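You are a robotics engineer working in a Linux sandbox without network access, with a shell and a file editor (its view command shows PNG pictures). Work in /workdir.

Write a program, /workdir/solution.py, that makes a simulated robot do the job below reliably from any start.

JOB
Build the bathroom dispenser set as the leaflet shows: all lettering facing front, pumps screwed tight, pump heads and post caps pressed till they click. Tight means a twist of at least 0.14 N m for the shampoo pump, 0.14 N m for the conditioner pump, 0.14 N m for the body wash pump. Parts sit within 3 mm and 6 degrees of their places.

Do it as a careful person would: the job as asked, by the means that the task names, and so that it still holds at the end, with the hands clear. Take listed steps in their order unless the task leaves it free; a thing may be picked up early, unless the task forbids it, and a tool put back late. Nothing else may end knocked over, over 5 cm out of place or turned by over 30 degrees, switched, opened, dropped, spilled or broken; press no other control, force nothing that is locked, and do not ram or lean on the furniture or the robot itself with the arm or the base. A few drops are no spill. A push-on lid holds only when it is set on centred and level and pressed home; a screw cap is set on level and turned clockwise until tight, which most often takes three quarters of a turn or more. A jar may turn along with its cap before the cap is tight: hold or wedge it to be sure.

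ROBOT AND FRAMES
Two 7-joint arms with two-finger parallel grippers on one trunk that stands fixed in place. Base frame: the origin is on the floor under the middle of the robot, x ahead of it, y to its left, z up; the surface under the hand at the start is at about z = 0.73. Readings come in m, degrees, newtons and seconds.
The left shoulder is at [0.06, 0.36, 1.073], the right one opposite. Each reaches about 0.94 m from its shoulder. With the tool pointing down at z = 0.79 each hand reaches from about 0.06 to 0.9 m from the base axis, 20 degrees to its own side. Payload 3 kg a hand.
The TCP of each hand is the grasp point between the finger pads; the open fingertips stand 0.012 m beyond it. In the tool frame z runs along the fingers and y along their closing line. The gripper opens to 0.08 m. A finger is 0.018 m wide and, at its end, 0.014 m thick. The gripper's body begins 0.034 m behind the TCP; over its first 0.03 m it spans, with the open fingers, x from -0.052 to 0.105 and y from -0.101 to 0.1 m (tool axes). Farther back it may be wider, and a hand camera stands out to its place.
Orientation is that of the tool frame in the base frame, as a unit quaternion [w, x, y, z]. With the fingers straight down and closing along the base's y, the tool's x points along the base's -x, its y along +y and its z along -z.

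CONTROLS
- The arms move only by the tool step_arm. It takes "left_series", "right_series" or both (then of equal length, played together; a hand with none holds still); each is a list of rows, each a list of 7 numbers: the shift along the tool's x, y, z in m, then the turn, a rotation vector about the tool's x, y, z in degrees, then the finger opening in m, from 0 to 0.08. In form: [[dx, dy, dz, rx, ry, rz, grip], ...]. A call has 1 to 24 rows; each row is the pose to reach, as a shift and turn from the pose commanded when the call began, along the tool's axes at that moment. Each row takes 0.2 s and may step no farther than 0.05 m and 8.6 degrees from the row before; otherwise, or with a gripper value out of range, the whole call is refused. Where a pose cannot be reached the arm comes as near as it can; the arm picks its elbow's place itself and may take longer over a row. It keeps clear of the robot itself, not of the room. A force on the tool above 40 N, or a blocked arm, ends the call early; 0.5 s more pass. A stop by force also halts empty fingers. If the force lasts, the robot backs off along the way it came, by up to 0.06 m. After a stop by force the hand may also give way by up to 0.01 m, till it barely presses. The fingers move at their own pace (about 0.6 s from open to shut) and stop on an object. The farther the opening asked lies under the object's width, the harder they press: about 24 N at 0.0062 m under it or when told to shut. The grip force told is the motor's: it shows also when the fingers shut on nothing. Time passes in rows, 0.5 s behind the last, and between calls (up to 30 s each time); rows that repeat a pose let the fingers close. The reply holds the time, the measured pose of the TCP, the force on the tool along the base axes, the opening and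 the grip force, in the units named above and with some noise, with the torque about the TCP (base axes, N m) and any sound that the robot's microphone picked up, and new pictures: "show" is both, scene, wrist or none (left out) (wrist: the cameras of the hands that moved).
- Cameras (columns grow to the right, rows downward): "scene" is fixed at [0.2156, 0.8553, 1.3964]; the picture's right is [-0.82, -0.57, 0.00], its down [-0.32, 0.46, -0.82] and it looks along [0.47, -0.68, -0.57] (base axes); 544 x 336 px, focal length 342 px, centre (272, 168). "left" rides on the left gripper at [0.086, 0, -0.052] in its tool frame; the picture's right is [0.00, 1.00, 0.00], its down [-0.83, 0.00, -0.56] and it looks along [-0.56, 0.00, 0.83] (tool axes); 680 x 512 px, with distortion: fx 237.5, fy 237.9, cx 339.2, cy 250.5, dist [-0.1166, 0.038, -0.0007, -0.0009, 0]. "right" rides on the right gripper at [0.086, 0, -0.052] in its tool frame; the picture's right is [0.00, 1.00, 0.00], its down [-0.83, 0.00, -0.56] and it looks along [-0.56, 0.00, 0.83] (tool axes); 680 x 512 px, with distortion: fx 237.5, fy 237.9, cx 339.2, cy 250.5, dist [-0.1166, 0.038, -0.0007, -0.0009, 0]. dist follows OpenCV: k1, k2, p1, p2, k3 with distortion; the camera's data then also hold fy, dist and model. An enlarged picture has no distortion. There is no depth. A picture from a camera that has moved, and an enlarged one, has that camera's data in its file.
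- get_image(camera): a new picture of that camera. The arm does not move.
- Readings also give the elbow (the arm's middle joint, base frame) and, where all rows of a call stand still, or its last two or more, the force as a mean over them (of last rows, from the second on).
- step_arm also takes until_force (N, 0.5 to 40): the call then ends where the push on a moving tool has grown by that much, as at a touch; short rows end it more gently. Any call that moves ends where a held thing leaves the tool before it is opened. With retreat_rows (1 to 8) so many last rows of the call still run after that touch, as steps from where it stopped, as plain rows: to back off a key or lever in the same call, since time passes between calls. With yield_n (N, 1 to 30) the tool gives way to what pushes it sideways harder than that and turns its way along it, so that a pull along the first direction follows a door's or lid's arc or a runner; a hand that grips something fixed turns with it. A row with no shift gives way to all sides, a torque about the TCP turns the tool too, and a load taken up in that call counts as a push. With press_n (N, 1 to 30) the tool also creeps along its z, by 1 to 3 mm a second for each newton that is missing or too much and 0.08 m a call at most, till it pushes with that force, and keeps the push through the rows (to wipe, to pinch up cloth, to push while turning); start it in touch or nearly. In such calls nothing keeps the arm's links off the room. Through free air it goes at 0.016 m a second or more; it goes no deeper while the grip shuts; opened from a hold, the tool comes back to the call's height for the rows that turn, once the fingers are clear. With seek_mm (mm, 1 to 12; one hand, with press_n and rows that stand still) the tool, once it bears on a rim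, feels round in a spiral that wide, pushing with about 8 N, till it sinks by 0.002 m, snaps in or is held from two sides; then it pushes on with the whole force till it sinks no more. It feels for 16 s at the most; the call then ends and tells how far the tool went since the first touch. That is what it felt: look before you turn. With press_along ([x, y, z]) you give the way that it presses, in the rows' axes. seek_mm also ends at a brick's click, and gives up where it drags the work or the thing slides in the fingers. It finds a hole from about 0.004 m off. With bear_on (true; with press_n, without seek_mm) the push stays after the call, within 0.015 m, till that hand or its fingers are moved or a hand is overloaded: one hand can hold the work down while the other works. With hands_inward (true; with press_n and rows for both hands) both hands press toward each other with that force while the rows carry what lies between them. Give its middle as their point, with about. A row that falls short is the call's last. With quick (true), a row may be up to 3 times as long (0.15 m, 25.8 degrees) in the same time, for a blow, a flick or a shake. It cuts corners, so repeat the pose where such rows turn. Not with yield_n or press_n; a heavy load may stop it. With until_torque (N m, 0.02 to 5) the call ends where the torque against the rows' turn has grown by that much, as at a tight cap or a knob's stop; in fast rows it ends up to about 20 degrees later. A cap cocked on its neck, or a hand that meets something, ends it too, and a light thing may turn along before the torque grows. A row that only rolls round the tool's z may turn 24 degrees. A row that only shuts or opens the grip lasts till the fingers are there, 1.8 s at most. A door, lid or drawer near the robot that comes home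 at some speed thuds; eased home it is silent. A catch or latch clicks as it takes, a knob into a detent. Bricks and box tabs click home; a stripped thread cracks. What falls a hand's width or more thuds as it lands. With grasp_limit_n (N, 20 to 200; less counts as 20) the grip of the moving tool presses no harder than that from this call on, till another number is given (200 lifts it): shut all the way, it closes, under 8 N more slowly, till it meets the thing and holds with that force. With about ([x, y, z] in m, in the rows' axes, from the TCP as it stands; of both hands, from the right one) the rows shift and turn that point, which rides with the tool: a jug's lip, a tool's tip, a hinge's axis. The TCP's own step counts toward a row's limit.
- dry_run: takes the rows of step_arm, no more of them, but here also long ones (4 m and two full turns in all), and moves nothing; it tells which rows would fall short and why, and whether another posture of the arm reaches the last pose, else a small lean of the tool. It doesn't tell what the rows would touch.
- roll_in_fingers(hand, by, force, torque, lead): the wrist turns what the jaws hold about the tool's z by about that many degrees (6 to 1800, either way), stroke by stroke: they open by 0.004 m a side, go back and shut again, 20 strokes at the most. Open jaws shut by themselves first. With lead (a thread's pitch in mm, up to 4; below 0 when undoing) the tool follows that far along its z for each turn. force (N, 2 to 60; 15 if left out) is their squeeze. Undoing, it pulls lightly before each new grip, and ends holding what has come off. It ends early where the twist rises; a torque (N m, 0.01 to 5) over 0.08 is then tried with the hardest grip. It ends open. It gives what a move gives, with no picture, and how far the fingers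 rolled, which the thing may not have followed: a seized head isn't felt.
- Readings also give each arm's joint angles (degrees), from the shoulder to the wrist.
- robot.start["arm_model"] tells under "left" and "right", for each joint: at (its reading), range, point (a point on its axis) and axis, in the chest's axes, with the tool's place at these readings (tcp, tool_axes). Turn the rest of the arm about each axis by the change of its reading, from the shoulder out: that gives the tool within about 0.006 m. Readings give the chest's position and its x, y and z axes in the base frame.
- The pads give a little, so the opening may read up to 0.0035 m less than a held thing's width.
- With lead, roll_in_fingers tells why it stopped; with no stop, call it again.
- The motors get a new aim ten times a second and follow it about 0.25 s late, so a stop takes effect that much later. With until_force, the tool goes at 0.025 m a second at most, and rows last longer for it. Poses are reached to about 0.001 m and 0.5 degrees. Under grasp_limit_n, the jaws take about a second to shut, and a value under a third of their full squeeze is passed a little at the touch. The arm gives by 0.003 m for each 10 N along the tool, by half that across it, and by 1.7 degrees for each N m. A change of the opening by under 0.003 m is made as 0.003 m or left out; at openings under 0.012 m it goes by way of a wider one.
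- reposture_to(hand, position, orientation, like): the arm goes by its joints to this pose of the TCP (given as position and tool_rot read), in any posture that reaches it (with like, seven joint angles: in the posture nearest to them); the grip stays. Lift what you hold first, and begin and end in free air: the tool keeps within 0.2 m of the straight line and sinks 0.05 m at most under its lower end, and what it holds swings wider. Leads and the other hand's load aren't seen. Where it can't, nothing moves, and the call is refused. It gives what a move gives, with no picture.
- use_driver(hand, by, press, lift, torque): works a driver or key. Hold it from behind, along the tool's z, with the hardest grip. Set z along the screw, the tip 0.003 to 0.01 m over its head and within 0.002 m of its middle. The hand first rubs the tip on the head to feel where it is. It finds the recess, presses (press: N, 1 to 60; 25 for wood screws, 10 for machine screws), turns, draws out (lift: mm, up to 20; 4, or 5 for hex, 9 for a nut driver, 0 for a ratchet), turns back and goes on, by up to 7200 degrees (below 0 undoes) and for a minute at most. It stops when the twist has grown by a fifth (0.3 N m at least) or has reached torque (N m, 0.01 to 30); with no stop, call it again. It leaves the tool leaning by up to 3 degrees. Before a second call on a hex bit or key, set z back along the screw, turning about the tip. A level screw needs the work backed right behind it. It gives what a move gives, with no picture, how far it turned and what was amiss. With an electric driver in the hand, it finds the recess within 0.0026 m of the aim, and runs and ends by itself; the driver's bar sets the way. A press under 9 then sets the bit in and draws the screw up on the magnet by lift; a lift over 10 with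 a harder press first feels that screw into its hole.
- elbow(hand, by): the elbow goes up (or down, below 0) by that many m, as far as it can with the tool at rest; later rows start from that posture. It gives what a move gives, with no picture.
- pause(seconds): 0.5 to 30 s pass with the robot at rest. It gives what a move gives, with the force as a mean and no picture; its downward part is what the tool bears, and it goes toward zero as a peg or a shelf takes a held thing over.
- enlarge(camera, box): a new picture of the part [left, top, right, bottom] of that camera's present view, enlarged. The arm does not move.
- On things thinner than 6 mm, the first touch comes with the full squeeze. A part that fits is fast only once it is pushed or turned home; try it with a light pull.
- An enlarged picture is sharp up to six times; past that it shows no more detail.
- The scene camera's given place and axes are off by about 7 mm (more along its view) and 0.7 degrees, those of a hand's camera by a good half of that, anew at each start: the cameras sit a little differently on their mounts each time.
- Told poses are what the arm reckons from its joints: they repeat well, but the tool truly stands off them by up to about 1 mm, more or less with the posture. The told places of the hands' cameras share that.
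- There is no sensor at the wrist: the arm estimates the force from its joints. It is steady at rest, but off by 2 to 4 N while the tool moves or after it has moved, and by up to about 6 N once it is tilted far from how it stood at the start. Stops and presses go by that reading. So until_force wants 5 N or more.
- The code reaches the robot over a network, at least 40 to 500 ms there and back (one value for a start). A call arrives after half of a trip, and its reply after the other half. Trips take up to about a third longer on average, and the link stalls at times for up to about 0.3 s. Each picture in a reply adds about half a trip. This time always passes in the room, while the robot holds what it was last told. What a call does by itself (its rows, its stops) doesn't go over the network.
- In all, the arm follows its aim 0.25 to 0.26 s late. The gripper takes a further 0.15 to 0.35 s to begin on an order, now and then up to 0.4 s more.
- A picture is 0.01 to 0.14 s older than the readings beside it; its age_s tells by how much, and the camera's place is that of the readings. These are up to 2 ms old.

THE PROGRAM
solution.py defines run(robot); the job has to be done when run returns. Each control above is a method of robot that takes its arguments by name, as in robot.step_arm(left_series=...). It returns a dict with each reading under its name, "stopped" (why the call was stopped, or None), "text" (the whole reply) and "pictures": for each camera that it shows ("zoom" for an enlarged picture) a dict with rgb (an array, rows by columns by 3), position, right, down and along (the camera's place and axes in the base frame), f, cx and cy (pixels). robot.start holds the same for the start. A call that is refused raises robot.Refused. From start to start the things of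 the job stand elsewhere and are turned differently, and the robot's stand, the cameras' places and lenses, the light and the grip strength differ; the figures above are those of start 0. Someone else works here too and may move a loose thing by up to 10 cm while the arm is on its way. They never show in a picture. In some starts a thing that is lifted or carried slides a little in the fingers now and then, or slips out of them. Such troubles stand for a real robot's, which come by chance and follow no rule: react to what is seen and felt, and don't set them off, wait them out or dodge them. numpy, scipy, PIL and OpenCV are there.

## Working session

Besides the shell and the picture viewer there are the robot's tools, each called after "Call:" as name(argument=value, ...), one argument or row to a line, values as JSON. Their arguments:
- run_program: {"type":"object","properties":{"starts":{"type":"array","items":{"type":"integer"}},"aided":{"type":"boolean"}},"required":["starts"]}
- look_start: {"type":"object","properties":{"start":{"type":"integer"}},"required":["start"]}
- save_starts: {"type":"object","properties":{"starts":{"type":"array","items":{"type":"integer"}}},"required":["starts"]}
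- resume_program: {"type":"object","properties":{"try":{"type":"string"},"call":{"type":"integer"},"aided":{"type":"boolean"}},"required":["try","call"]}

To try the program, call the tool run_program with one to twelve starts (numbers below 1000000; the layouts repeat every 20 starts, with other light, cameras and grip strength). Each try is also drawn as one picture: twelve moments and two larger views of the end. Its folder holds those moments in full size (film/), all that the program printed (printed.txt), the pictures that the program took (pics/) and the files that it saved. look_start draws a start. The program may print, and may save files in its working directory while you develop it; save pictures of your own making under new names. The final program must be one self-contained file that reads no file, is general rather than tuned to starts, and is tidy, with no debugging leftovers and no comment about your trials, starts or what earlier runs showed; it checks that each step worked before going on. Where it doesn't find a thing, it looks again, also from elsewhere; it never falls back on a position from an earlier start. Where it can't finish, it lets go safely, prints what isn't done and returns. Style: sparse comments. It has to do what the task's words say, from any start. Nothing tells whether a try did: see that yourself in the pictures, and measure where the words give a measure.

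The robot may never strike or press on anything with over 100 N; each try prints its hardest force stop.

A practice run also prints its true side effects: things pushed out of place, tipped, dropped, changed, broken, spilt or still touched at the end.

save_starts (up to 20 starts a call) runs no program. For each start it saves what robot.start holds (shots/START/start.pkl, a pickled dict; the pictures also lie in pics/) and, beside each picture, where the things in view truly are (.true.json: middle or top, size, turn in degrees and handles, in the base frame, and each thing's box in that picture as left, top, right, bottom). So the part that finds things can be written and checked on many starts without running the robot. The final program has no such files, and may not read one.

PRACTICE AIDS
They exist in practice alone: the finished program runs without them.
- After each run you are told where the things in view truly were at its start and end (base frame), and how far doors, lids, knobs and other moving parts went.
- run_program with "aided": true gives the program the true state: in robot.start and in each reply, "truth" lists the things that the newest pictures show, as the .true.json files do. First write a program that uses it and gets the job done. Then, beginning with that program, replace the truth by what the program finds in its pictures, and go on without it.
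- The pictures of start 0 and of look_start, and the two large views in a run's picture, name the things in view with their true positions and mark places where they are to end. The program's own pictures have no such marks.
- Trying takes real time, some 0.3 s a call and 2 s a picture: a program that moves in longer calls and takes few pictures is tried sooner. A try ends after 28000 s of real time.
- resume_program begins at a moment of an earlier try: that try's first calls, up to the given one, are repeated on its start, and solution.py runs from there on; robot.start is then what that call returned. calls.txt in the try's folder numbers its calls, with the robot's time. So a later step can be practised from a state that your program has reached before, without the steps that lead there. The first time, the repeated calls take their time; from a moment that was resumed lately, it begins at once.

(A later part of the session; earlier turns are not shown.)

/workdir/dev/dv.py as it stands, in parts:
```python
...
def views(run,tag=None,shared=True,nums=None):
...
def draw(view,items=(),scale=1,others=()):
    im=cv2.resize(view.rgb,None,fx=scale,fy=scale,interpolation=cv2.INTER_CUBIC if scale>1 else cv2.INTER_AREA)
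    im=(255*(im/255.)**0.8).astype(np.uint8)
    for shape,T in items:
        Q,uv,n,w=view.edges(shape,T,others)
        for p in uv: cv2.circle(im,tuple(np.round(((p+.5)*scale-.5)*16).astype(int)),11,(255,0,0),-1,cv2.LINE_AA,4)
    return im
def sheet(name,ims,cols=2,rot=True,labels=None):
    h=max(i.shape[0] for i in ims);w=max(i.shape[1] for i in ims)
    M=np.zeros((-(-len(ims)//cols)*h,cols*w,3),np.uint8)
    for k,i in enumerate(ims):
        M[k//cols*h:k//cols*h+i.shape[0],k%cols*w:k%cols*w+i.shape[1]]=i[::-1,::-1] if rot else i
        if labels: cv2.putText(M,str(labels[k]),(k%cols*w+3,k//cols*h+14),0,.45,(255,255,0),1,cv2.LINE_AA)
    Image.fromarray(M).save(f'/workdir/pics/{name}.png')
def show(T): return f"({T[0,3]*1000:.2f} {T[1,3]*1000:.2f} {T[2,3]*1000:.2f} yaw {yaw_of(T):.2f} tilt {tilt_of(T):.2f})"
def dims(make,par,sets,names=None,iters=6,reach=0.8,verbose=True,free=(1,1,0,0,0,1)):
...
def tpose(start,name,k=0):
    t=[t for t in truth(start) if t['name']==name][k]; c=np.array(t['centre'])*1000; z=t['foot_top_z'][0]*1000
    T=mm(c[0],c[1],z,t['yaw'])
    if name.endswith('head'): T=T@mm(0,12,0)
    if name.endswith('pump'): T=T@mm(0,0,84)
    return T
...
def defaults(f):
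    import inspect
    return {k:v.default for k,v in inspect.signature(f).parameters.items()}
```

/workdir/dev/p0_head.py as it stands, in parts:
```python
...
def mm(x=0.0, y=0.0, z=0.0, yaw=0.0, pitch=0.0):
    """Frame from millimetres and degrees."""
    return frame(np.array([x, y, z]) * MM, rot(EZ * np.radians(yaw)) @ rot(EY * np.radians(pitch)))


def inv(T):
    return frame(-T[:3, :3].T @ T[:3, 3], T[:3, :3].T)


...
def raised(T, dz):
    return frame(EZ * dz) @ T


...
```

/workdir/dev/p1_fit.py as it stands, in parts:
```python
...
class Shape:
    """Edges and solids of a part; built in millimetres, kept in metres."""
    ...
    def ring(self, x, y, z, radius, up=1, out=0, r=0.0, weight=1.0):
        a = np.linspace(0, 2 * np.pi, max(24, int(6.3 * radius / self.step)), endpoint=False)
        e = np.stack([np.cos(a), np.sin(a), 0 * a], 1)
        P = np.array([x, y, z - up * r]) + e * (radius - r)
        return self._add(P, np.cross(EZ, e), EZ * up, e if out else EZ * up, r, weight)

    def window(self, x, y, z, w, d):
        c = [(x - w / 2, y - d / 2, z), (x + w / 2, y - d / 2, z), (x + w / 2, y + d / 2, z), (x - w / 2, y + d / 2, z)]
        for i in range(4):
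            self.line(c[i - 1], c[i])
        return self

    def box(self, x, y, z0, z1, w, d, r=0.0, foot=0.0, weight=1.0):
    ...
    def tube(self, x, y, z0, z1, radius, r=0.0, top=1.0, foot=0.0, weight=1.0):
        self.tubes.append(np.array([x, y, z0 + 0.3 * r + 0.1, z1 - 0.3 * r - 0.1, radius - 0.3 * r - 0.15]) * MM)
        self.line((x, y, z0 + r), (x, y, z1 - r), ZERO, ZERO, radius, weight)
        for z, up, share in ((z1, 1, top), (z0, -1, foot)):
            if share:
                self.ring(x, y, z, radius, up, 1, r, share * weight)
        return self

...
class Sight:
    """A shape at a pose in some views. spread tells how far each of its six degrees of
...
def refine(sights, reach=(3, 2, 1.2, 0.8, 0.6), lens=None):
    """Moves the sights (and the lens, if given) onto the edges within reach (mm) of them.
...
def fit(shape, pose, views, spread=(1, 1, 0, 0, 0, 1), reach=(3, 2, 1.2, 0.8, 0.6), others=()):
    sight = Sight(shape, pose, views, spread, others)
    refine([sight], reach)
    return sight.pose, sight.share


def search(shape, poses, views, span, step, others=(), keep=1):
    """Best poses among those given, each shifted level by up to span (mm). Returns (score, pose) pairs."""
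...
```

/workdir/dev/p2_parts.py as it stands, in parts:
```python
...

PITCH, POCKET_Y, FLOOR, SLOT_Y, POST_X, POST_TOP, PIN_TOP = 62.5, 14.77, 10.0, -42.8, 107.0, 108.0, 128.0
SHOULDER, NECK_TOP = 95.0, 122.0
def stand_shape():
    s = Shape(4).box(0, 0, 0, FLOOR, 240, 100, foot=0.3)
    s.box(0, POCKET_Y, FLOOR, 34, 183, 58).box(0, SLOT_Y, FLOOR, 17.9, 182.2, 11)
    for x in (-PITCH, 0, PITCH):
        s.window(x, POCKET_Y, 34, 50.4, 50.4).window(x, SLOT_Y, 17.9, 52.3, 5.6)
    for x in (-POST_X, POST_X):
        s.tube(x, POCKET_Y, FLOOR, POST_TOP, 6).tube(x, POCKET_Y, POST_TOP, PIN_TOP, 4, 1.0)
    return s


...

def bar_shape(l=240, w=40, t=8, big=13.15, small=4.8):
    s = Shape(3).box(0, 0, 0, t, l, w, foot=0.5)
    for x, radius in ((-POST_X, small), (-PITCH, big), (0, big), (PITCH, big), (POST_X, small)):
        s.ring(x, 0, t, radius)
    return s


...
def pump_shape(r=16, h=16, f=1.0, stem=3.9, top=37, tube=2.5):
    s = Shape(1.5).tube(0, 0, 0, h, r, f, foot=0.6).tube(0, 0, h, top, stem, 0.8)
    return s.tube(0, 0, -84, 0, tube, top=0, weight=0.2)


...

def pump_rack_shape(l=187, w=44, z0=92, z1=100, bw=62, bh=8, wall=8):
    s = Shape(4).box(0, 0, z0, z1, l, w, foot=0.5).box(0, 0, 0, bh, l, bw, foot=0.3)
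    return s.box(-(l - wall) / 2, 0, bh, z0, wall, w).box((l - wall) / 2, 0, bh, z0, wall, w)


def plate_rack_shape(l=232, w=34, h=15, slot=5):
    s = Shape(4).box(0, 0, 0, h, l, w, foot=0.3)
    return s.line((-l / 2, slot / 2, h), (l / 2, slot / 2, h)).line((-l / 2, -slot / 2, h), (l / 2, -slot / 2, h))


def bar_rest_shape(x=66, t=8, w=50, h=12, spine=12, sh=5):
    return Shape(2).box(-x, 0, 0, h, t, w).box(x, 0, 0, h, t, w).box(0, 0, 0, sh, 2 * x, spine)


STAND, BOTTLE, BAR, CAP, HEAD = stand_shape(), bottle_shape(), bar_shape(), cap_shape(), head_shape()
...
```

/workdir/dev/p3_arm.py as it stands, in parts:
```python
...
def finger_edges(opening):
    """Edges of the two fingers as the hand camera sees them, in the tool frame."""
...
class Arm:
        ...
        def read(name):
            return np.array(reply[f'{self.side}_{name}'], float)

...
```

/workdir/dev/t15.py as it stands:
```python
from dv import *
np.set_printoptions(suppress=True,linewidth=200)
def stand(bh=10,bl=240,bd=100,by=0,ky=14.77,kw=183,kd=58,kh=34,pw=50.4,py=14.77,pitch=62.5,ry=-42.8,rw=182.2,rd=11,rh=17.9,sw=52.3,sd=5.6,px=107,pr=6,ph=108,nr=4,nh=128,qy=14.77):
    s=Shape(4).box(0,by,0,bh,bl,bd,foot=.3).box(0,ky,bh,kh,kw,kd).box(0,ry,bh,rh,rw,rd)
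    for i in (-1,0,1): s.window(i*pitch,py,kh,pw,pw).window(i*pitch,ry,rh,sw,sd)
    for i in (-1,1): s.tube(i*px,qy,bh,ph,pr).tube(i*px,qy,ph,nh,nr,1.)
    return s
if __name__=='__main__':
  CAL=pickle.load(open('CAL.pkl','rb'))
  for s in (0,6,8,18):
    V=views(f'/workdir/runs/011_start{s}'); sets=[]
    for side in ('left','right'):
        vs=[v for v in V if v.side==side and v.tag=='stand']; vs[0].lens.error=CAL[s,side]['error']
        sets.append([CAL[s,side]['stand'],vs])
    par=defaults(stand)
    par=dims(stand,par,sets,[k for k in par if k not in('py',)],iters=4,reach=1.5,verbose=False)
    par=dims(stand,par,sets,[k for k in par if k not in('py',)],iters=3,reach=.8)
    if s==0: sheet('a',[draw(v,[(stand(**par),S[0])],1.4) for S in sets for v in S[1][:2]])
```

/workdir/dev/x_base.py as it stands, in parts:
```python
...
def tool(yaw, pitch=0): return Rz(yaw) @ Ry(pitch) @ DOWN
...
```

View /workdir/pics/a.png

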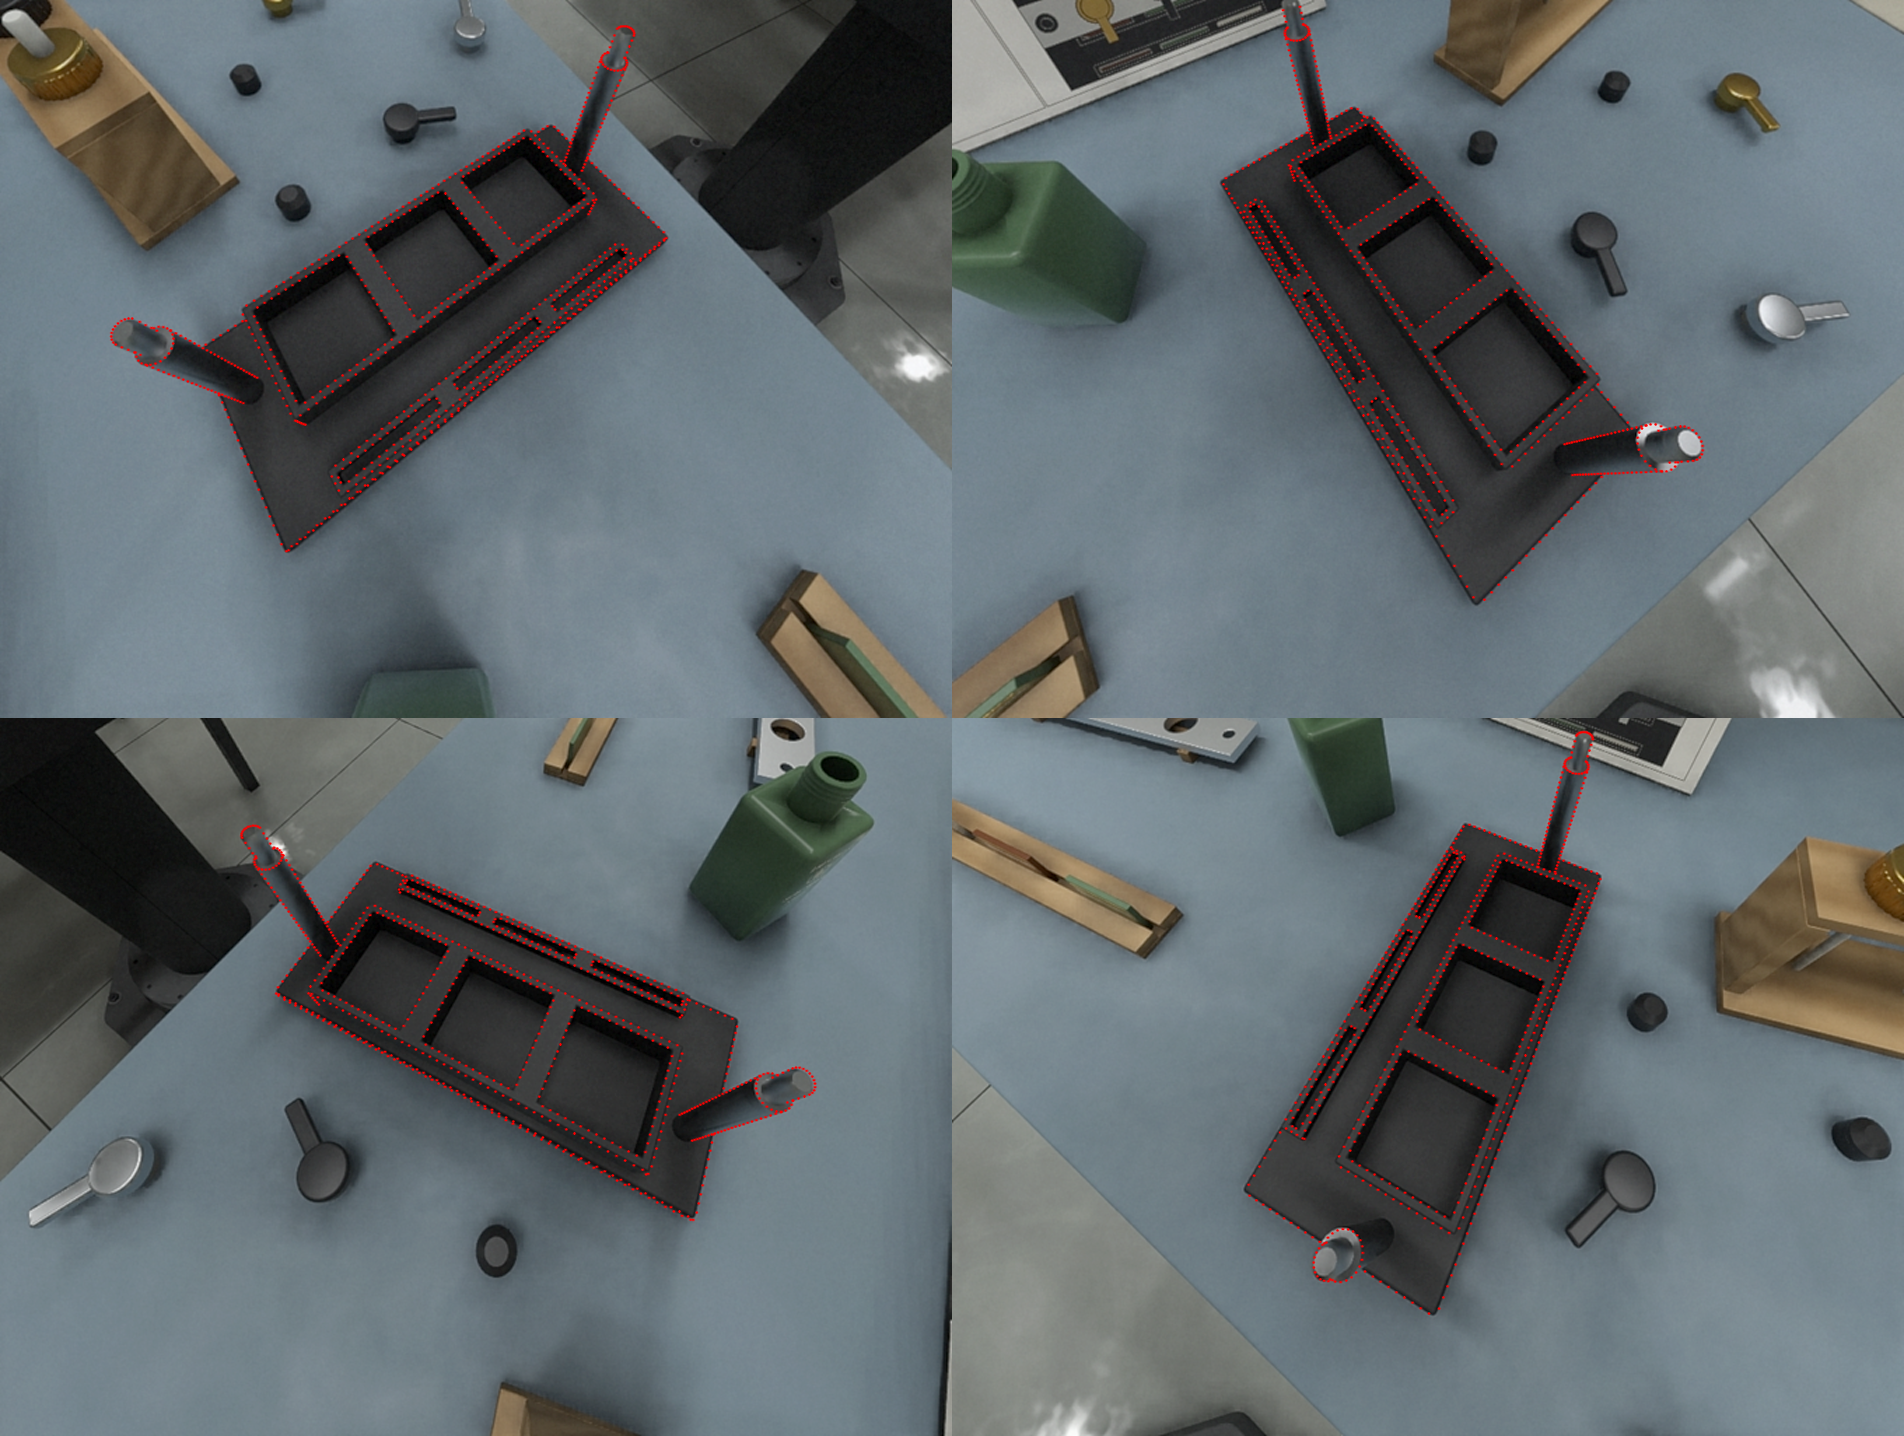

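```bash
cd /workdir/dev; cat > t16.py <<'EOF'
from dv import *
CAL=pickle.load(open('CAL.pkl','rb'))
V=views('/workdir/runs/011_start0')
for v in V: v.lens.error=CAL[0,v.side]['error']
z={s:CAL[0,s]['stand'][2,3] for s in('left','right')}
def on(T,side): T=T.copy(); T[2,3]=z[side]; return T
ims=[]
vs=[v for v in V if v.tag=='prack']
T=on(tpose(0,'conditioner pump'),'right')
S=[[T,vs]]; par=dims(pump_rack_shape,defaults(pump_rack_shape),S,reach=3,verbose=False); par=dims(pump_rack_shape,par,S,reach=1); print(show(S[0][0]))
P=[]
for n in ('shampoo','conditioner','body wash'):
    Tp,q=fit(PUMP,raised(tpose(0,n+' pump'),z['right']-.73),vs,(1,1,1,0,0,0),(2,1.2,.8,.6)); print(show(inv(S[0][0])@Tp),q); P.append([Tp,vs])
pp=dims(pump_shape,defaults(pump_shape),P,reach=.8,free=(1,1,0,0,0,0))
ims+=[draw(v,[(pump_rack_shape(**par),S[0][0])]+[(pump_shape(**pp),p[0]) for p in P],1.2) for v in vs[:2]]
vs=[v for v in V if v.tag=='nrack']
S=[[on(tpose(0,'shampoo name plate'),'left'),vs]]; par=dims(plate_rack_shape,defaults(plate_rack_shape),S,reach=3,verbose=False); par=dims(plate_rack_shape,par,S,reach=1); print(show(S[0][0]))
P=[]
for n in ('shampoo','conditioner','body wash'):
    Tp,q=fit(PLATE,raised(tpose(0,n+' name plate'),z['left']-.73),vs,(1,1,1,.05,0,1),(2,1.2,.8,.6),[(plate_rack_shape(**par),S[0][0])]); print(show(inv(S[0][0])@Tp),q); P.append([Tp,vs])
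ims+=[draw(vs[1],[(plate_rack_shape(**par),S[0][0])]+[(PLATE,p[0]) for p in P],1.2)]
vs=[v for v in V if v.tag=='bar']
S=[[raised(tpose(0,'lock bar'),z['left']-.73),vs]]; par=dims(bar_shape,defaults(bar_shape),S,reach=1,free=(1,1,1,0,0,1)); print(show(S[0][0]))
ims+=[draw(vs[1],[(bar_shape(**par),S[0][0]),(BAR_REST,S[0][0]@mm(z=-12))],1.2)]
sheet('a',ims)
EOF
python3 t16.py
```

```text
{'l': 190.99, 'w': 43.79, 'z0': 91.16, 'z1': 98.98, 'bw': 63.87, 'bh': 8.2, 'wall': 9.97} rms 0.316
(797.61 -192.61 729.44 yaw -73.48 tilt 0.00)
(-58.35 0.32 98.11 yaw 0.48 tilt 0.00) 0.5233863209362728
(0.06 0.52 98.59 yaw 0.48 tilt 0.00) 0.600020585341003
(59.50 0.98 97.60 yaw 0.48 tilt 0.00) 0.5585358131325961
{'r': 15.54, 'h': 15.62, 'f': -0.12, 'stem': 3.93, 'top': 37.07, 'tube': 2.82} rms 0.308
{'l': 232.22, 'w': 34.36, 'h': 9.66, 'slot': 5.22} rms 0.316
(591.89 309.00 729.68 yaw -83.10 tilt 0.00)
(-0.16 0.77 -0.95 yaw -0.27 tilt 0.20) 0.6578405055033746
(83.81 0.28 0.67 yaw -0.80 tilt 0.34) 0.709734026361048
(-82.45 -0.17 2.27 yaw -0.31 tilt 0.26) 0.8421910137556365
{'l': 241.24, 'w': 40.03, 't': 7.76, 'big': 13.07, 'small': 4.76} rms 0.272
(722.63 378.78 740.66 yaw -76.82 tilt 0.00)
```

View /workdir/pics/a.png

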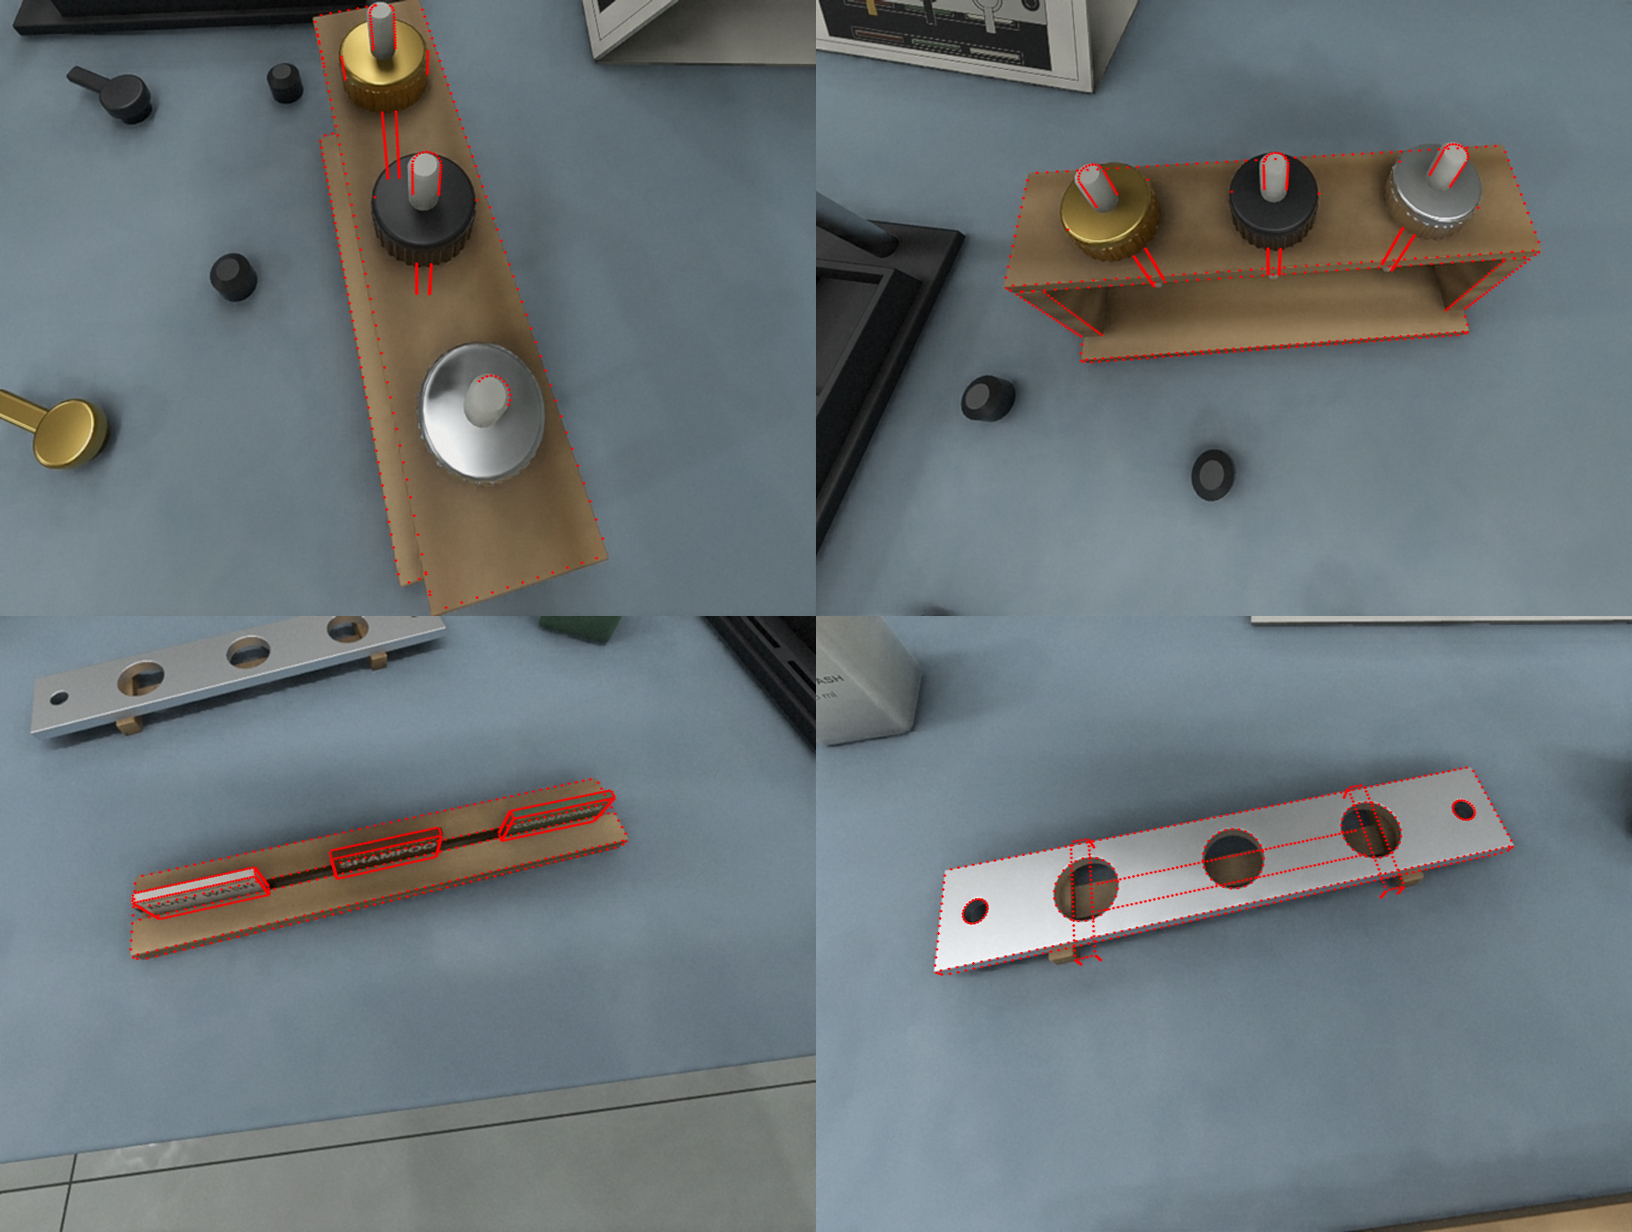

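```bash
cd /workdir/dev; cat > t17.py <<'EOF'
from dv import *
from t15 import stand
np.set_printoptions(suppress=True,linewidth=200,precision=2)
CAL=pickle.load(open('CAL.pkl','rb'))
import sys
pitch=float(sys.argv[1]); k=pitch/62.5
par={n:v*k for n,v in defaults(stand).items()}
par.update(bh=9,kh=33,nh=126,py=par['py'])
runs={s:views(f'/workdir/runs/011_start{s}') for s in (0,6,8)}
sets={}
for s,V in runs.items():
    for side in ('left','right'):
        vs=[v for v in V if v.side==side]; vs[0].lens.error=CAL[s,side]['error'].copy()
        fv=[v for v in vs if v.tag=='fingers'][0]; sh=finger_edges(fv.opening); fv.opening=None
        sets[s,side]=[CAL[s,side]['stand'],[v for v in vs if v.tag=='stand'],Sight(sh,fv.tool@mm(.8,0),[fv],(2e-3,2e-3,0,0,0,0)),[v for v in vs if v.tag=='survey'],fv]
for it in range(3):
    sh=stand(**par)
    for key,S in sets.items():
        st=Sight(sh,S[0],S[1]+S[3],(1,1,.003,0,0,1)); refine([S[2],st],(1.5,1,.7),S[1][0].lens); S[0]=st.pose
        if it==2: print(key,S[1][0].lens.error*1000,show(S[0]),(inv(S[4].tool)@S[2].pose)[:2,3]*1000,round(st.share,3))
    par=dims(stand,par,list(sets.values()),[k for k in par if k not in('py','pitch','bh')],iters=2,reach=1,verbose=it==2)
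V=runs[0]; z={s:sets[0,s][0][2,3] for s in('left','right')}
vs=[v for v in V if v.tag=='bar']
def bar(l=240,w=40,t=8,big=13.15,small=4.8,pitch=62,px=106):
    s = Shape(3).box(0, 0, 0, t, l, w, foot=0.5)
    for x, radius in ((-px, small), (-pitch, big), (0, big), (pitch, big), (px, small)): s.ring(x, 0, t, radius)
    return s
S=[[raised(tpose(0,'lock bar'),z['left']-.73),vs]]; dims(bar,defaults(bar),S,reach=1,free=(1,1,1,0,0,1)); print(show(S[0][0]),z)
vs=[v for v in V if v.tag=='prack']
print([show(inv(tpose(0,'conditioner pump'))@fit(PUMP,tpose(0,n+' pump'),vs,(1,1,1,0,0,0),(2,1.2,.8,.6))[0]) for n in ('shampoo','conditioner','body wash')])
EOF
python3 t17.py 62 & python3 t17.py 62.25 > /tmp/o2; wait; cat /tmp/o2
```

```text
(0, 'left') [ 0.22  0.06  5.15 -2.75 -2.35  6.56] (661.06 15.49 731.85 yaw -174.08 tilt 0.00) [ 0.1  -0.08] 0.855
(0, 'right') [ 1.73 -0.22 -3.27 -4.42 -4.89  0.59] (661.56 15.95 731.80 yaw -174.05 tilt 0.00) [0.32 0.45] 0.872
(6, 'left') [ 5.25  0.56 -6.65  4.21  5.44 -0.3 ] (589.21 22.35 731.84 yaw 6.10 tilt 0.00) [ 0.1  -0.26] 0.854
(6, 'right') [  1.13   2.31 -10.88  -0.06  -8.51   0.39] (589.16 21.84 732.13 yaw 6.00 tilt 0.00) [ 0.12 -0.05] 0.847
(8, 'left') [ 0.43 -0.84  7.5  -6.7  -4.1   2.19] (683.40 -31.07 731.85 yaw -171.18 tilt 0.00) [-0.06  0.12] 0.838
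(8, 'right') [-0.21  3.31  8.39  0.48 -0.33 -0.06] (683.52 -31.16 732.09 yaw -171.15 tilt 0.00) [-0.28  0.22] 0.885
{'bh': 9.0, 'bl': 239.51, 'bd': 98.69, 'by': -0.56, 'ky': 14.96, 'kw': 180.22, 'kd': 57.54, 'kh': 32.81, 'pw': 50.46, 'py': 14.65, 'pitch': 62.0, 'ry': -42.42, 'rw': 180.24, 'rd': 11.05, 'rh': 17.49, 'sw': 51.85, 'sd': 5.53, 'px': 106.09, 'pr': 5.87, 'ph': 106.82, 'nr': 3.92, 'nh': 125.13, 'qy': 14.63} rms 0.228
{'l': 239.31, 'w': 39.56, 't': 8.14, 'big': 12.98, 'small': 4.79, 'pitch': 61.95, 'px': 105.9} rms 0.236
(722.68 378.81 741.88 yaw -76.83 tilt 0.00) {'left': np.float64(0.7318492100314726), 'right': np.float64(0.7317991901273827)}
['(-58.16 0.61 -1.03 yaw 0.00 tilt 0.00)', '(-0.01 0.09 -0.64 yaw 0.00 tilt 0.00)', '(58.48 -0.39 -0.60 yaw 0.00 tilt 0.00)']
(0, 'left') [-0.2  -0.23  4.97 -3.07 -0.79  6.97] (661.05 15.46 731.11 yaw -174.07 tilt 0.00) [ 0.41 -0.37] 0.848
(0, 'right') [ 2.19 -0.55 -3.44 -4.91 -6.37  0.33] (661.56 15.98 731.10 yaw -174.05 tilt 0.00) [0.67 0.76] 0.868
(6, 'left') [ 4.82  0.09 -6.87  3.28  6.94 -0.01] (589.19 22.34 731.12 yaw 6.11 tilt 0.00) [ 0.54 -0.53] 0.853
(6, 'right') [  1.61   1.85 -11.09  -0.96 -10.02  -0.29] (589.14 21.87 731.38 yaw 6.01 tilt 0.00) [0.57 0.29] 0.848
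(8, 'left') [ 0.07 -1.08  7.35 -6.75 -2.81  2.76] (683.41 -31.10 731.09 yaw -171.18 tilt 0.00) [ 0.22 -0.13] 0.834
(8, 'right') [ 0.2   3.06  8.22  0.36 -1.78 -0.49] (683.51 -31.16 731.33 yaw -171.14 tilt 0.00) [0.01 0.5 ] 0.883
{'bh': 9.0, 'bl': 240.17, 'bd': 98.97, 'by': -0.58, 'ky': 15.05, 'kw': 183.23, 'kd': 57.79, 'kh': 32.64, 'pw': 50.66, 'py': 14.71, 'pitch': 62.25, 'ry': -42.56, 'rw': 180.77, 'rd': 11.1, 'rh': 17.46, 'sw': 51.99, 'sd': 5.55, 'px': 106.45, 'pr': 5.88, 'ph': 107.0, 'nr': 3.92, 'nh': 125.31, 'qy': 14.68} rms 0.23
{'l': 240.12, 'w': 39.78, 't': 7.76, 'big': 13.02, 'small': 4.77, 'pitch': 62.14, 'px': 106.25} rms 0.253
(722.63 378.79 741.58 yaw -76.84 tilt 0.00) {'left': np.float64(0.7311135916166994), 'right': np.float64(0.731104141628133)}
['(-58.38 0.67 -1.73 yaw 0.00 tilt 0.00)', '(-0.08 0.06 -1.15 yaw 0.00 tilt 0.00)', '(59.09 0.00 -1.69 yaw 0.00 tilt 0.00)']
```

```bash
cd /workdir/dev; cat > t18.py <<'EOF'
from dv import *
from t15 import stand
np.set_printoptions(suppress=True,linewidth=200,precision=2)
CAL=pickle.load(open('CAL.pkl','rb'))
import sys
par=dict(bh=float(sys.argv[1]),bl=240,bd=100,by=0,ky=16,kw=182,kd=58,kh=34.7,pw=50.4,py=16,pitch=62,ry=-41,rw=180,rd=11,rh=19.4,sw=52,sd=5.5,px=106,pr=6,ph=108.7,nr=4,nh=127,qy=16)
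runs={s:views(f'/workdir/runs/011_start{s}') for s in (0,6,8,9)}
sets={}
for s,V in runs.items():
    for side in ('left','right'):
        vs=[v for v in V if v.side==side]; vs[0].lens.error=CAL[s,side]['error'].copy()
        fv=[v for v in vs if v.tag=='fingers'][0]; sh=finger_edges(fv.opening); fv.opening=None
        T=CAL[s,side]['stand']@mm(0,-1.35); T[2,3]=.73
        sets[s,side]=[T,[v for v in vs if v.tag=='stand'],Sight(sh,fv.tool,[fv],(2e-3,2e-3,0,0,0,0)),[v for v in vs if v.tag=='survey'],fv]
for it in range(3):
    sh=stand(**par)
    for key,S in sets.items():
        st=Sight(sh,S[0],S[1]+S[3],(1,1,.003,0,0,1)); refine([S[2],st],(2,1.5,1,.7),S[1][0].lens); S[0]=st.pose
        if it==2: print(key,S[1][0].lens.error*1000,show(inv(tpose(key[0],'dispenser stand'))@S[0]),(inv(S[4].tool)@S[2].pose)[:2,3]*1000,round(st.share,3))
    par=dims(stand,par,list(sets.values()),[k for k in par if k not in('py','pitch','bl')],iters=2,reach=1,verbose=it==2)
v=sets[0,'right'][1][0]
im=draw(v,[],4); im2=draw(v,[(stand(**par),sets[0,'right'][0])],4)
sheet('a'+sys.argv[1],[im[400:1300,1000:1900],im2[400:1300,1000:1900]])
EOF
python3 t18.py 10 & python3 t18.py 12 > /tmp/o2; wait; cat /tmp/o2
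```

```text
(0, 'left') [ 0.21  0.26  5.22 -2.1  -2.21  6.44] (1.10 0.00 0.17 yaw -0.08 tilt 0.00) [-0.08 -0.07] 0.873
(0, 'right') [ 1.76  0.03 -3.17 -3.74 -4.94  0.55] (0.54 -0.39 0.10 yaw -0.05 tilt 0.00) [0.09 0.48] 0.877
(6, 'left') [ 5.23  0.78 -6.58  4.94  5.48 -0.36] (0.33 -0.06 0.13 yaw 0.11 tilt 0.00) [-0.09 -0.27] 0.876
(6, 'right') [  1.15   2.56 -10.79   0.69  -8.7    0.53] (0.24 -0.59 0.47 yaw -0.01 tilt 0.00) [-0.08 -0.06] 0.868
(8, 'left') [ 0.36 -0.64  7.58 -6.09 -3.85  2.18] (-0.23 -0.27 0.13 yaw -0.17 tilt 0.00) [-0.24  0.07] 0.841
(8, 'right') [-0.24  3.48  8.47  0.89 -0.2  -0.16] (-0.34 -0.14 0.44 yaw -0.14 tilt 0.00) [-0.46  0.21] 0.883
(9, 'left') [-0.73  0.25  1.9   7.31  4.69  4.06] (-0.46 -0.04 0.47 yaw 0.39 tilt 0.00) [-0.12  0.02] 0.897
(9, 'right') [-2.56 -1.86  1.11  4.83 -1.43 -1.82] (-0.42 0.12 0.44 yaw 0.31 tilt 0.00) [-0.13  0.26] 0.843
{'bh': 9.94, 'bl': 240.0, 'bd': 100.37, 'by': 0.01, 'ky': 16.37, 'kw': 182.46, 'kd': 57.55, 'kh': 34.57, 'pw': 50.44, 'py': 16.0, 'pitch': 62.0, 'ry': -41.01, 'rw': 180.18, 'rd': 10.88, 'rh': 19.24, 'sw': 51.84, 'sd': 5.62, 'px': 105.97, 'pr': 5.84, 'ph': 108.67, 'nr': 3.92, 'nh': 126.95, 'qy': 16.01} rms 0.223
(0, 'left') [ 0.18  0.23  5.21 -2.17 -2.12  6.47] (1.10 0.01 0.03 yaw -0.08 tilt 0.00) [-0.05 -0.09] 0.871
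(0, 'right') [ 1.78 -0.01 -3.19 -3.82 -5.02  0.52] (0.54 -0.38 -0.04 yaw -0.05 tilt 0.00) [0.13 0.49] 0.876
(6, 'left') [ 5.22  0.74 -6.6   4.83  5.54 -0.35] (0.33 -0.06 -0.01 yaw 0.11 tilt 0.00) [-0.05 -0.28] 0.875
(6, 'right') [  1.18   2.52 -10.81   0.58  -8.77   0.49] (0.24 -0.59 0.33 yaw -0.01 tilt 0.00) [-0.05 -0.04] 0.867
(8, 'left') [ 0.34 -0.67  7.57 -6.15 -3.81  2.24] (-0.23 -0.26 -0.01 yaw -0.18 tilt 0.00) [-0.21  0.06] 0.84
(8, 'right') [-0.21  3.46  8.46  0.84 -0.27 -0.2 ] (-0.34 -0.14 0.29 yaw -0.14 tilt 0.00) [-0.43  0.23] 0.884
(9, 'left') [-0.75  0.24  1.89  7.27  4.77  4.03] (-0.46 -0.03 0.33 yaw 0.39 tilt 0.00) [-0.1   0.01] 0.896
(9, 'right') [-2.54 -1.9   1.09  4.73 -1.46 -1.86] (-0.42 0.12 0.29 yaw 0.31 tilt 0.00) [-0.08  0.27] 0.842
{'bh': 10.07, 'bl': 240.0, 'bd': 100.38, 'by': 0.0, 'ky': 16.37, 'kw': 182.49, 'kd': 57.56, 'kh': 34.67, 'pw': 50.45, 'py': 16.0, 'pitch': 62.0, 'ry': -41.02, 'rw': 180.2, 'rd': 10.88, 'rh': 19.34, 'sw': 51.85, 'sd': 5.62, 'px': 106.0, 'pr': 5.85, 'ph': 108.77, 'nr': 3.92, 'nh': 127.05, 'qy': 16.01} rms 0.224
```

```bash
cd /workdir/dev; python3 - <<'EOF'
import re
s=open('p2_parts.py').read()
s=s.replace("62.5, 14.77, 10.0, -42.8, 107.0, 108.0, 128.0","62.0, 16.0, 10.0, -41.0, 106.0, 108.7, 128.0")
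s=s.replace("s.box(0, POCKET_Y, FLOOR, 34, 183, 58).box(0, SLOT_Y, FLOOR, 17.9, 182.2, 11)","s.box(0, 16.3, FLOOR, 34.6, 182.4, 57.6).box(0, SLOT_Y, FLOOR, 19.3, 180.2, 10.9)")
s=s.replace("s.window(x, POCKET_Y, 34, 50.4, 50.4).window(x, SLOT_Y, 17.9, 52.3, 5.6)","s.window(x, POCKET_Y, 34.6, 50.4, 50.4).window(x, SLOT_Y, 19.3, 51.9, 5.6)")
s=s.replace("POST_TOP, 6).tube(x, POCKET_Y, POST_TOP, PIN_TOP, 4, 1.0)","POST_TOP, 5.9).tube(x, POCKET_Y, POST_TOP, PIN_TOP - 0.6, 3.95, 1.3)")
s=s.replace("big=13.15, small=4.8","big=13.0, small=4.8")
s=s.replace("l=187, w=44, z0=92, z1=100, bw=62, bh=8, wall=8","l=190, w=44, z0=92, z1=100, bw=64, bh=10, wall=10").replace("l=232, w=34, h=15, slot=5","l=230, w=34, h=11, slot=5.2").replace("x=66, t=8, w=50","x=74, t=10, w=50")
open('p2_parts.py','w').write(s)
EOF
cat > t14.py <<'EOF'
from dv import *
np.set_printoptions(suppress=True,linewidth=200)
def finger_start(fv):
    gap=fv.opening; fv.opening=None; sh=finger_edges(gap)
    sc,F=search(sh,[fv.tool@mm(z=dz) for dz in np.arange(-15,15.1,1.5)],[fv],14,0.8)[0]
    F,q=fit(sh,F,[fv],(1,1,1,0,0,0),(1,.7,.5,.4))
    fv.lens.error[:3]-=fv.told[:3,:3].T@(F[:3,3]-fv.tool[:3,3])
    return Sight(sh,fv.tool,[fv],(3e-4,3e-4,0,0,0,0)),sc,q
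CAL={}
for run in sorted(glob.glob('/workdir/runs/01[01]_*')):
    s=int(run.split('start')[1]); V=views(run); T0=tpose(s,'dispenser stand')
    for side in ('left','right'):
        vs=[v for v in V if v.side==side]; lens=vs[0].lens
        fv=[v for v in vs if v.tag=='fingers'][0]
        F,sc,q=finger_start(fv); e0=lens.error.copy()
        st=Sight(STAND,T0,[v for v in vs if v.tag=='stand'] or [v for v in vs if v.tag=='survey'],(1,1,.003,0,0,1))
        refine([F,st],(4,4,3,3,2,2,1.5,1,.7),lens); e1=lens.error.copy()
        st.views=[v for v in vs if v.tag in('stand','survey','far')]
        refine([F,st],(2,1.5,1.2,.8,.6,.5),lens); T=st.pose
        per=[(inv(T)@fit(STAND,T,[v],(1,1,1,0,0,1),(1.5,1,.6))[0])[:3,3]*1000 for v in vs if v.tag=='stand'] or [0]
        print(s,side,np.round(lens.error*1000,1),np.round((e1-lens.error)*1000,1),'z',round(T[2,3]*1000,1),'d',np.round((inv(T0)@T)[:2,3]*1000,1),'fingers',np.round((inv(fv.tool)@F.pose)[:2,3]*1000,2),round(F.share,2),round(st.share,2),np.abs(per).max().round(2))
        CAL[s,side]=dict(error=lens.error.copy(),e0=e0,stand=T)
pickle.dump(CAL,open('CAL.pkl','wb'))
EOF
python3 t14.py
```

```text
10 left [ 1.3  1.8 -5.  -0.3 -4.8  3.7] [-0.7 -0.2 -0.  -0.8  3.4 -2.8] z 729.5 d [0.4 0.3] fingers [-0.28  0.22] 0.82 0.83 0.28
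10 right [-1.6  3.9  6.3  7.6  5.1 -1.3] [-0.2 -0.3 -0.1 -1.5  0.2  1.4] z 730.5 d [ 0.3 -0.2] fingers [-0.3   0.16] 0.88 0.87 0.27
16 left [ 1.3 -0.5  0.9  1.1  1.5  6.3] [-0.   0.3  0.1  1.6  0.4 -2.1] z 730.1 d [-1.2  0. ] fingers [0.28 0.  ] 0.9 0.85 0.53
16 right [-1.  -0.4  0.   1.3  1.8  5.9] [-0.2 -0.3 -0.  -1.6  1.7 -4.4] z 730.3 d [0.6 0.3] fingers [-0.37 -0.26] 0.89 0.82 0.32
0 left [ 0.2  0.2  5.2 -2.3 -2.3  6.4] [-0.3  0.   0.  -0.   2.  -3.3] z 730.2 d [1.1 0. ] fingers [-0.05 -0.04] 0.92 0.87 0.25
0 right [ 1.6 -0.  -3.2 -3.9 -4.6  0.7] [-0.7  0.1  0.   0.5  3.  -0.8] z 730.1 d [ 0.5 -0.4] fingers [0.1  0.35] 0.95 0.88 0.15
1 left [-2.2 -1.7  8.  -1.4  5.5  0.1] [ 0.3 -0.  -0.  -0.1 -1.6  1. ] z 730.4 d [-0.5 -0.2] fingers [-0.18  0.  ] 0.96 0.85 0.12
1 right [-0.7  2.8  3.1 -5.4 -8.6 -4.4] [-0.4  0.2  0.   1.   2.  -1. ] z 730.3 d [-0.4  0.5] fingers [0.12 0.11] 0.9 0.89 0.16
14 left [-0.  -3.7 -3.3 -0.7  1.2  7. ] [-0.7 -0.2 -0.  -0.9  3.4 -2.9] z 731.2 d [-0.   0.8] fingers [-0.35  0.28] 0.89 0.86 0.12
14 right [-1.3  4.2  1.  -1.7  3.5  1.7] [-0.5 -0.1 -0.  -0.3  1.9  0.4] z 730.5 d [ 0.9 -0.7] fingers [-0.08  0.43] 0.95 0.85 0.15
15 left [ 1.   3.  -4.6 -3.4  2.5 -1.3] [-0.2 -0.1 -0.  -0.4  0.8 -0.4] z 730.6 d [-0.3  0.7] fingers [0.01 0.05] 0.9 0.84 0.1
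15 right [ 2.1  3.2  2.8  6.3 -0.5 -4.7] [-0.2 -0.1 -0.  -0.4  0.7  0.8] z 730.1 d [0.6 0.9] fingers [0.14 0.14] 0.96 0.85 0.26
18 left [-2.5  2.3  3.9  5.3  4.   2.8] [-0.1 -0.1 -0.  -0.6  0.3 -0.4] z 730.0 d [0.7 0.9] fingers [0.12 0.17] 0.94 0.88 0.23
18 right [ 5.6 -0.7 -7.5 -0.2  0.  -4.2] [-0.5 -0.3 -0.1 -1.3  2.2 -1. ] z 730.2 d [0.7 0.5] fingers [-0.39  0.12] 0.95 0.86 0.34
3 left [ 0.3  2.9 -4.6  2.6  3.5 -4.3] [-0.  -0.   0.  -0.1  0.1  0. ] z 729.9 d [-0.6  1.2] fingers [-0.   -0.01] 0.95 0.88 0
3 right [-0.3  4.5 -4.6  3.4  3.4  6.7] [-0.3 -0.1 -0.  -0.2  1.2 -0.3] z 730.3 d [-0.3  0.7] fingers [-0.1   0.12] 0.85 0.84 0.08
6 left [ 5.4  0.7 -6.6  4.5  5.1 -0.4] [ 0.3 -0.1  0.  -0.3 -1.3 -0. ] z 730.2 d [ 0.3 -0. ] fingers [-0.02 -0.16] 0.92 0.87 0.17
6 right [  1.2   2.5 -10.8   0.5  -8.8   0.5] [-0.5 -0.  -0.  -0.1  2.3 -2.2] z 730.5 d [ 0.3 -0.6] fingers [-0.05 -0.04] 0.93 0.86 0.21
8 left [ 0.4 -0.7  7.6 -6.4 -4.1  2.3] [-0.3 -0.   0.  -0.   1.7 -1.9] z 730.2 d [-0.2 -0.3] fingers [-0.18  0.12] 0.95 0.85 0.21
8 right [-0.3  3.4  8.4  0.4 -0.  -0.2] [-0.3 -0.3 -0.1 -1.2  0.7  0.6] z 730.5 d [-0.3 -0.1] fingers [-0.3   0.16] 0.93 0.89 0.3
9 left [-0.7  0.1  1.9  6.8  4.5  4.1] [ 0.1 -0.1 -0.  -0.2 -0.2 -0.2] z 730.5 d [-0.5 -0. ] fingers [-0.    0.03] 0.96 0.89 0.42
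9 right [-2.6 -1.9  1.1  4.9 -1.4 -1.6] [-0.2  0.   0.   0.3  0.7  0.2] z 730.5 d [-0.4  0.1] fingers [-0.11  0.19] 0.95 0.85 0.3
```

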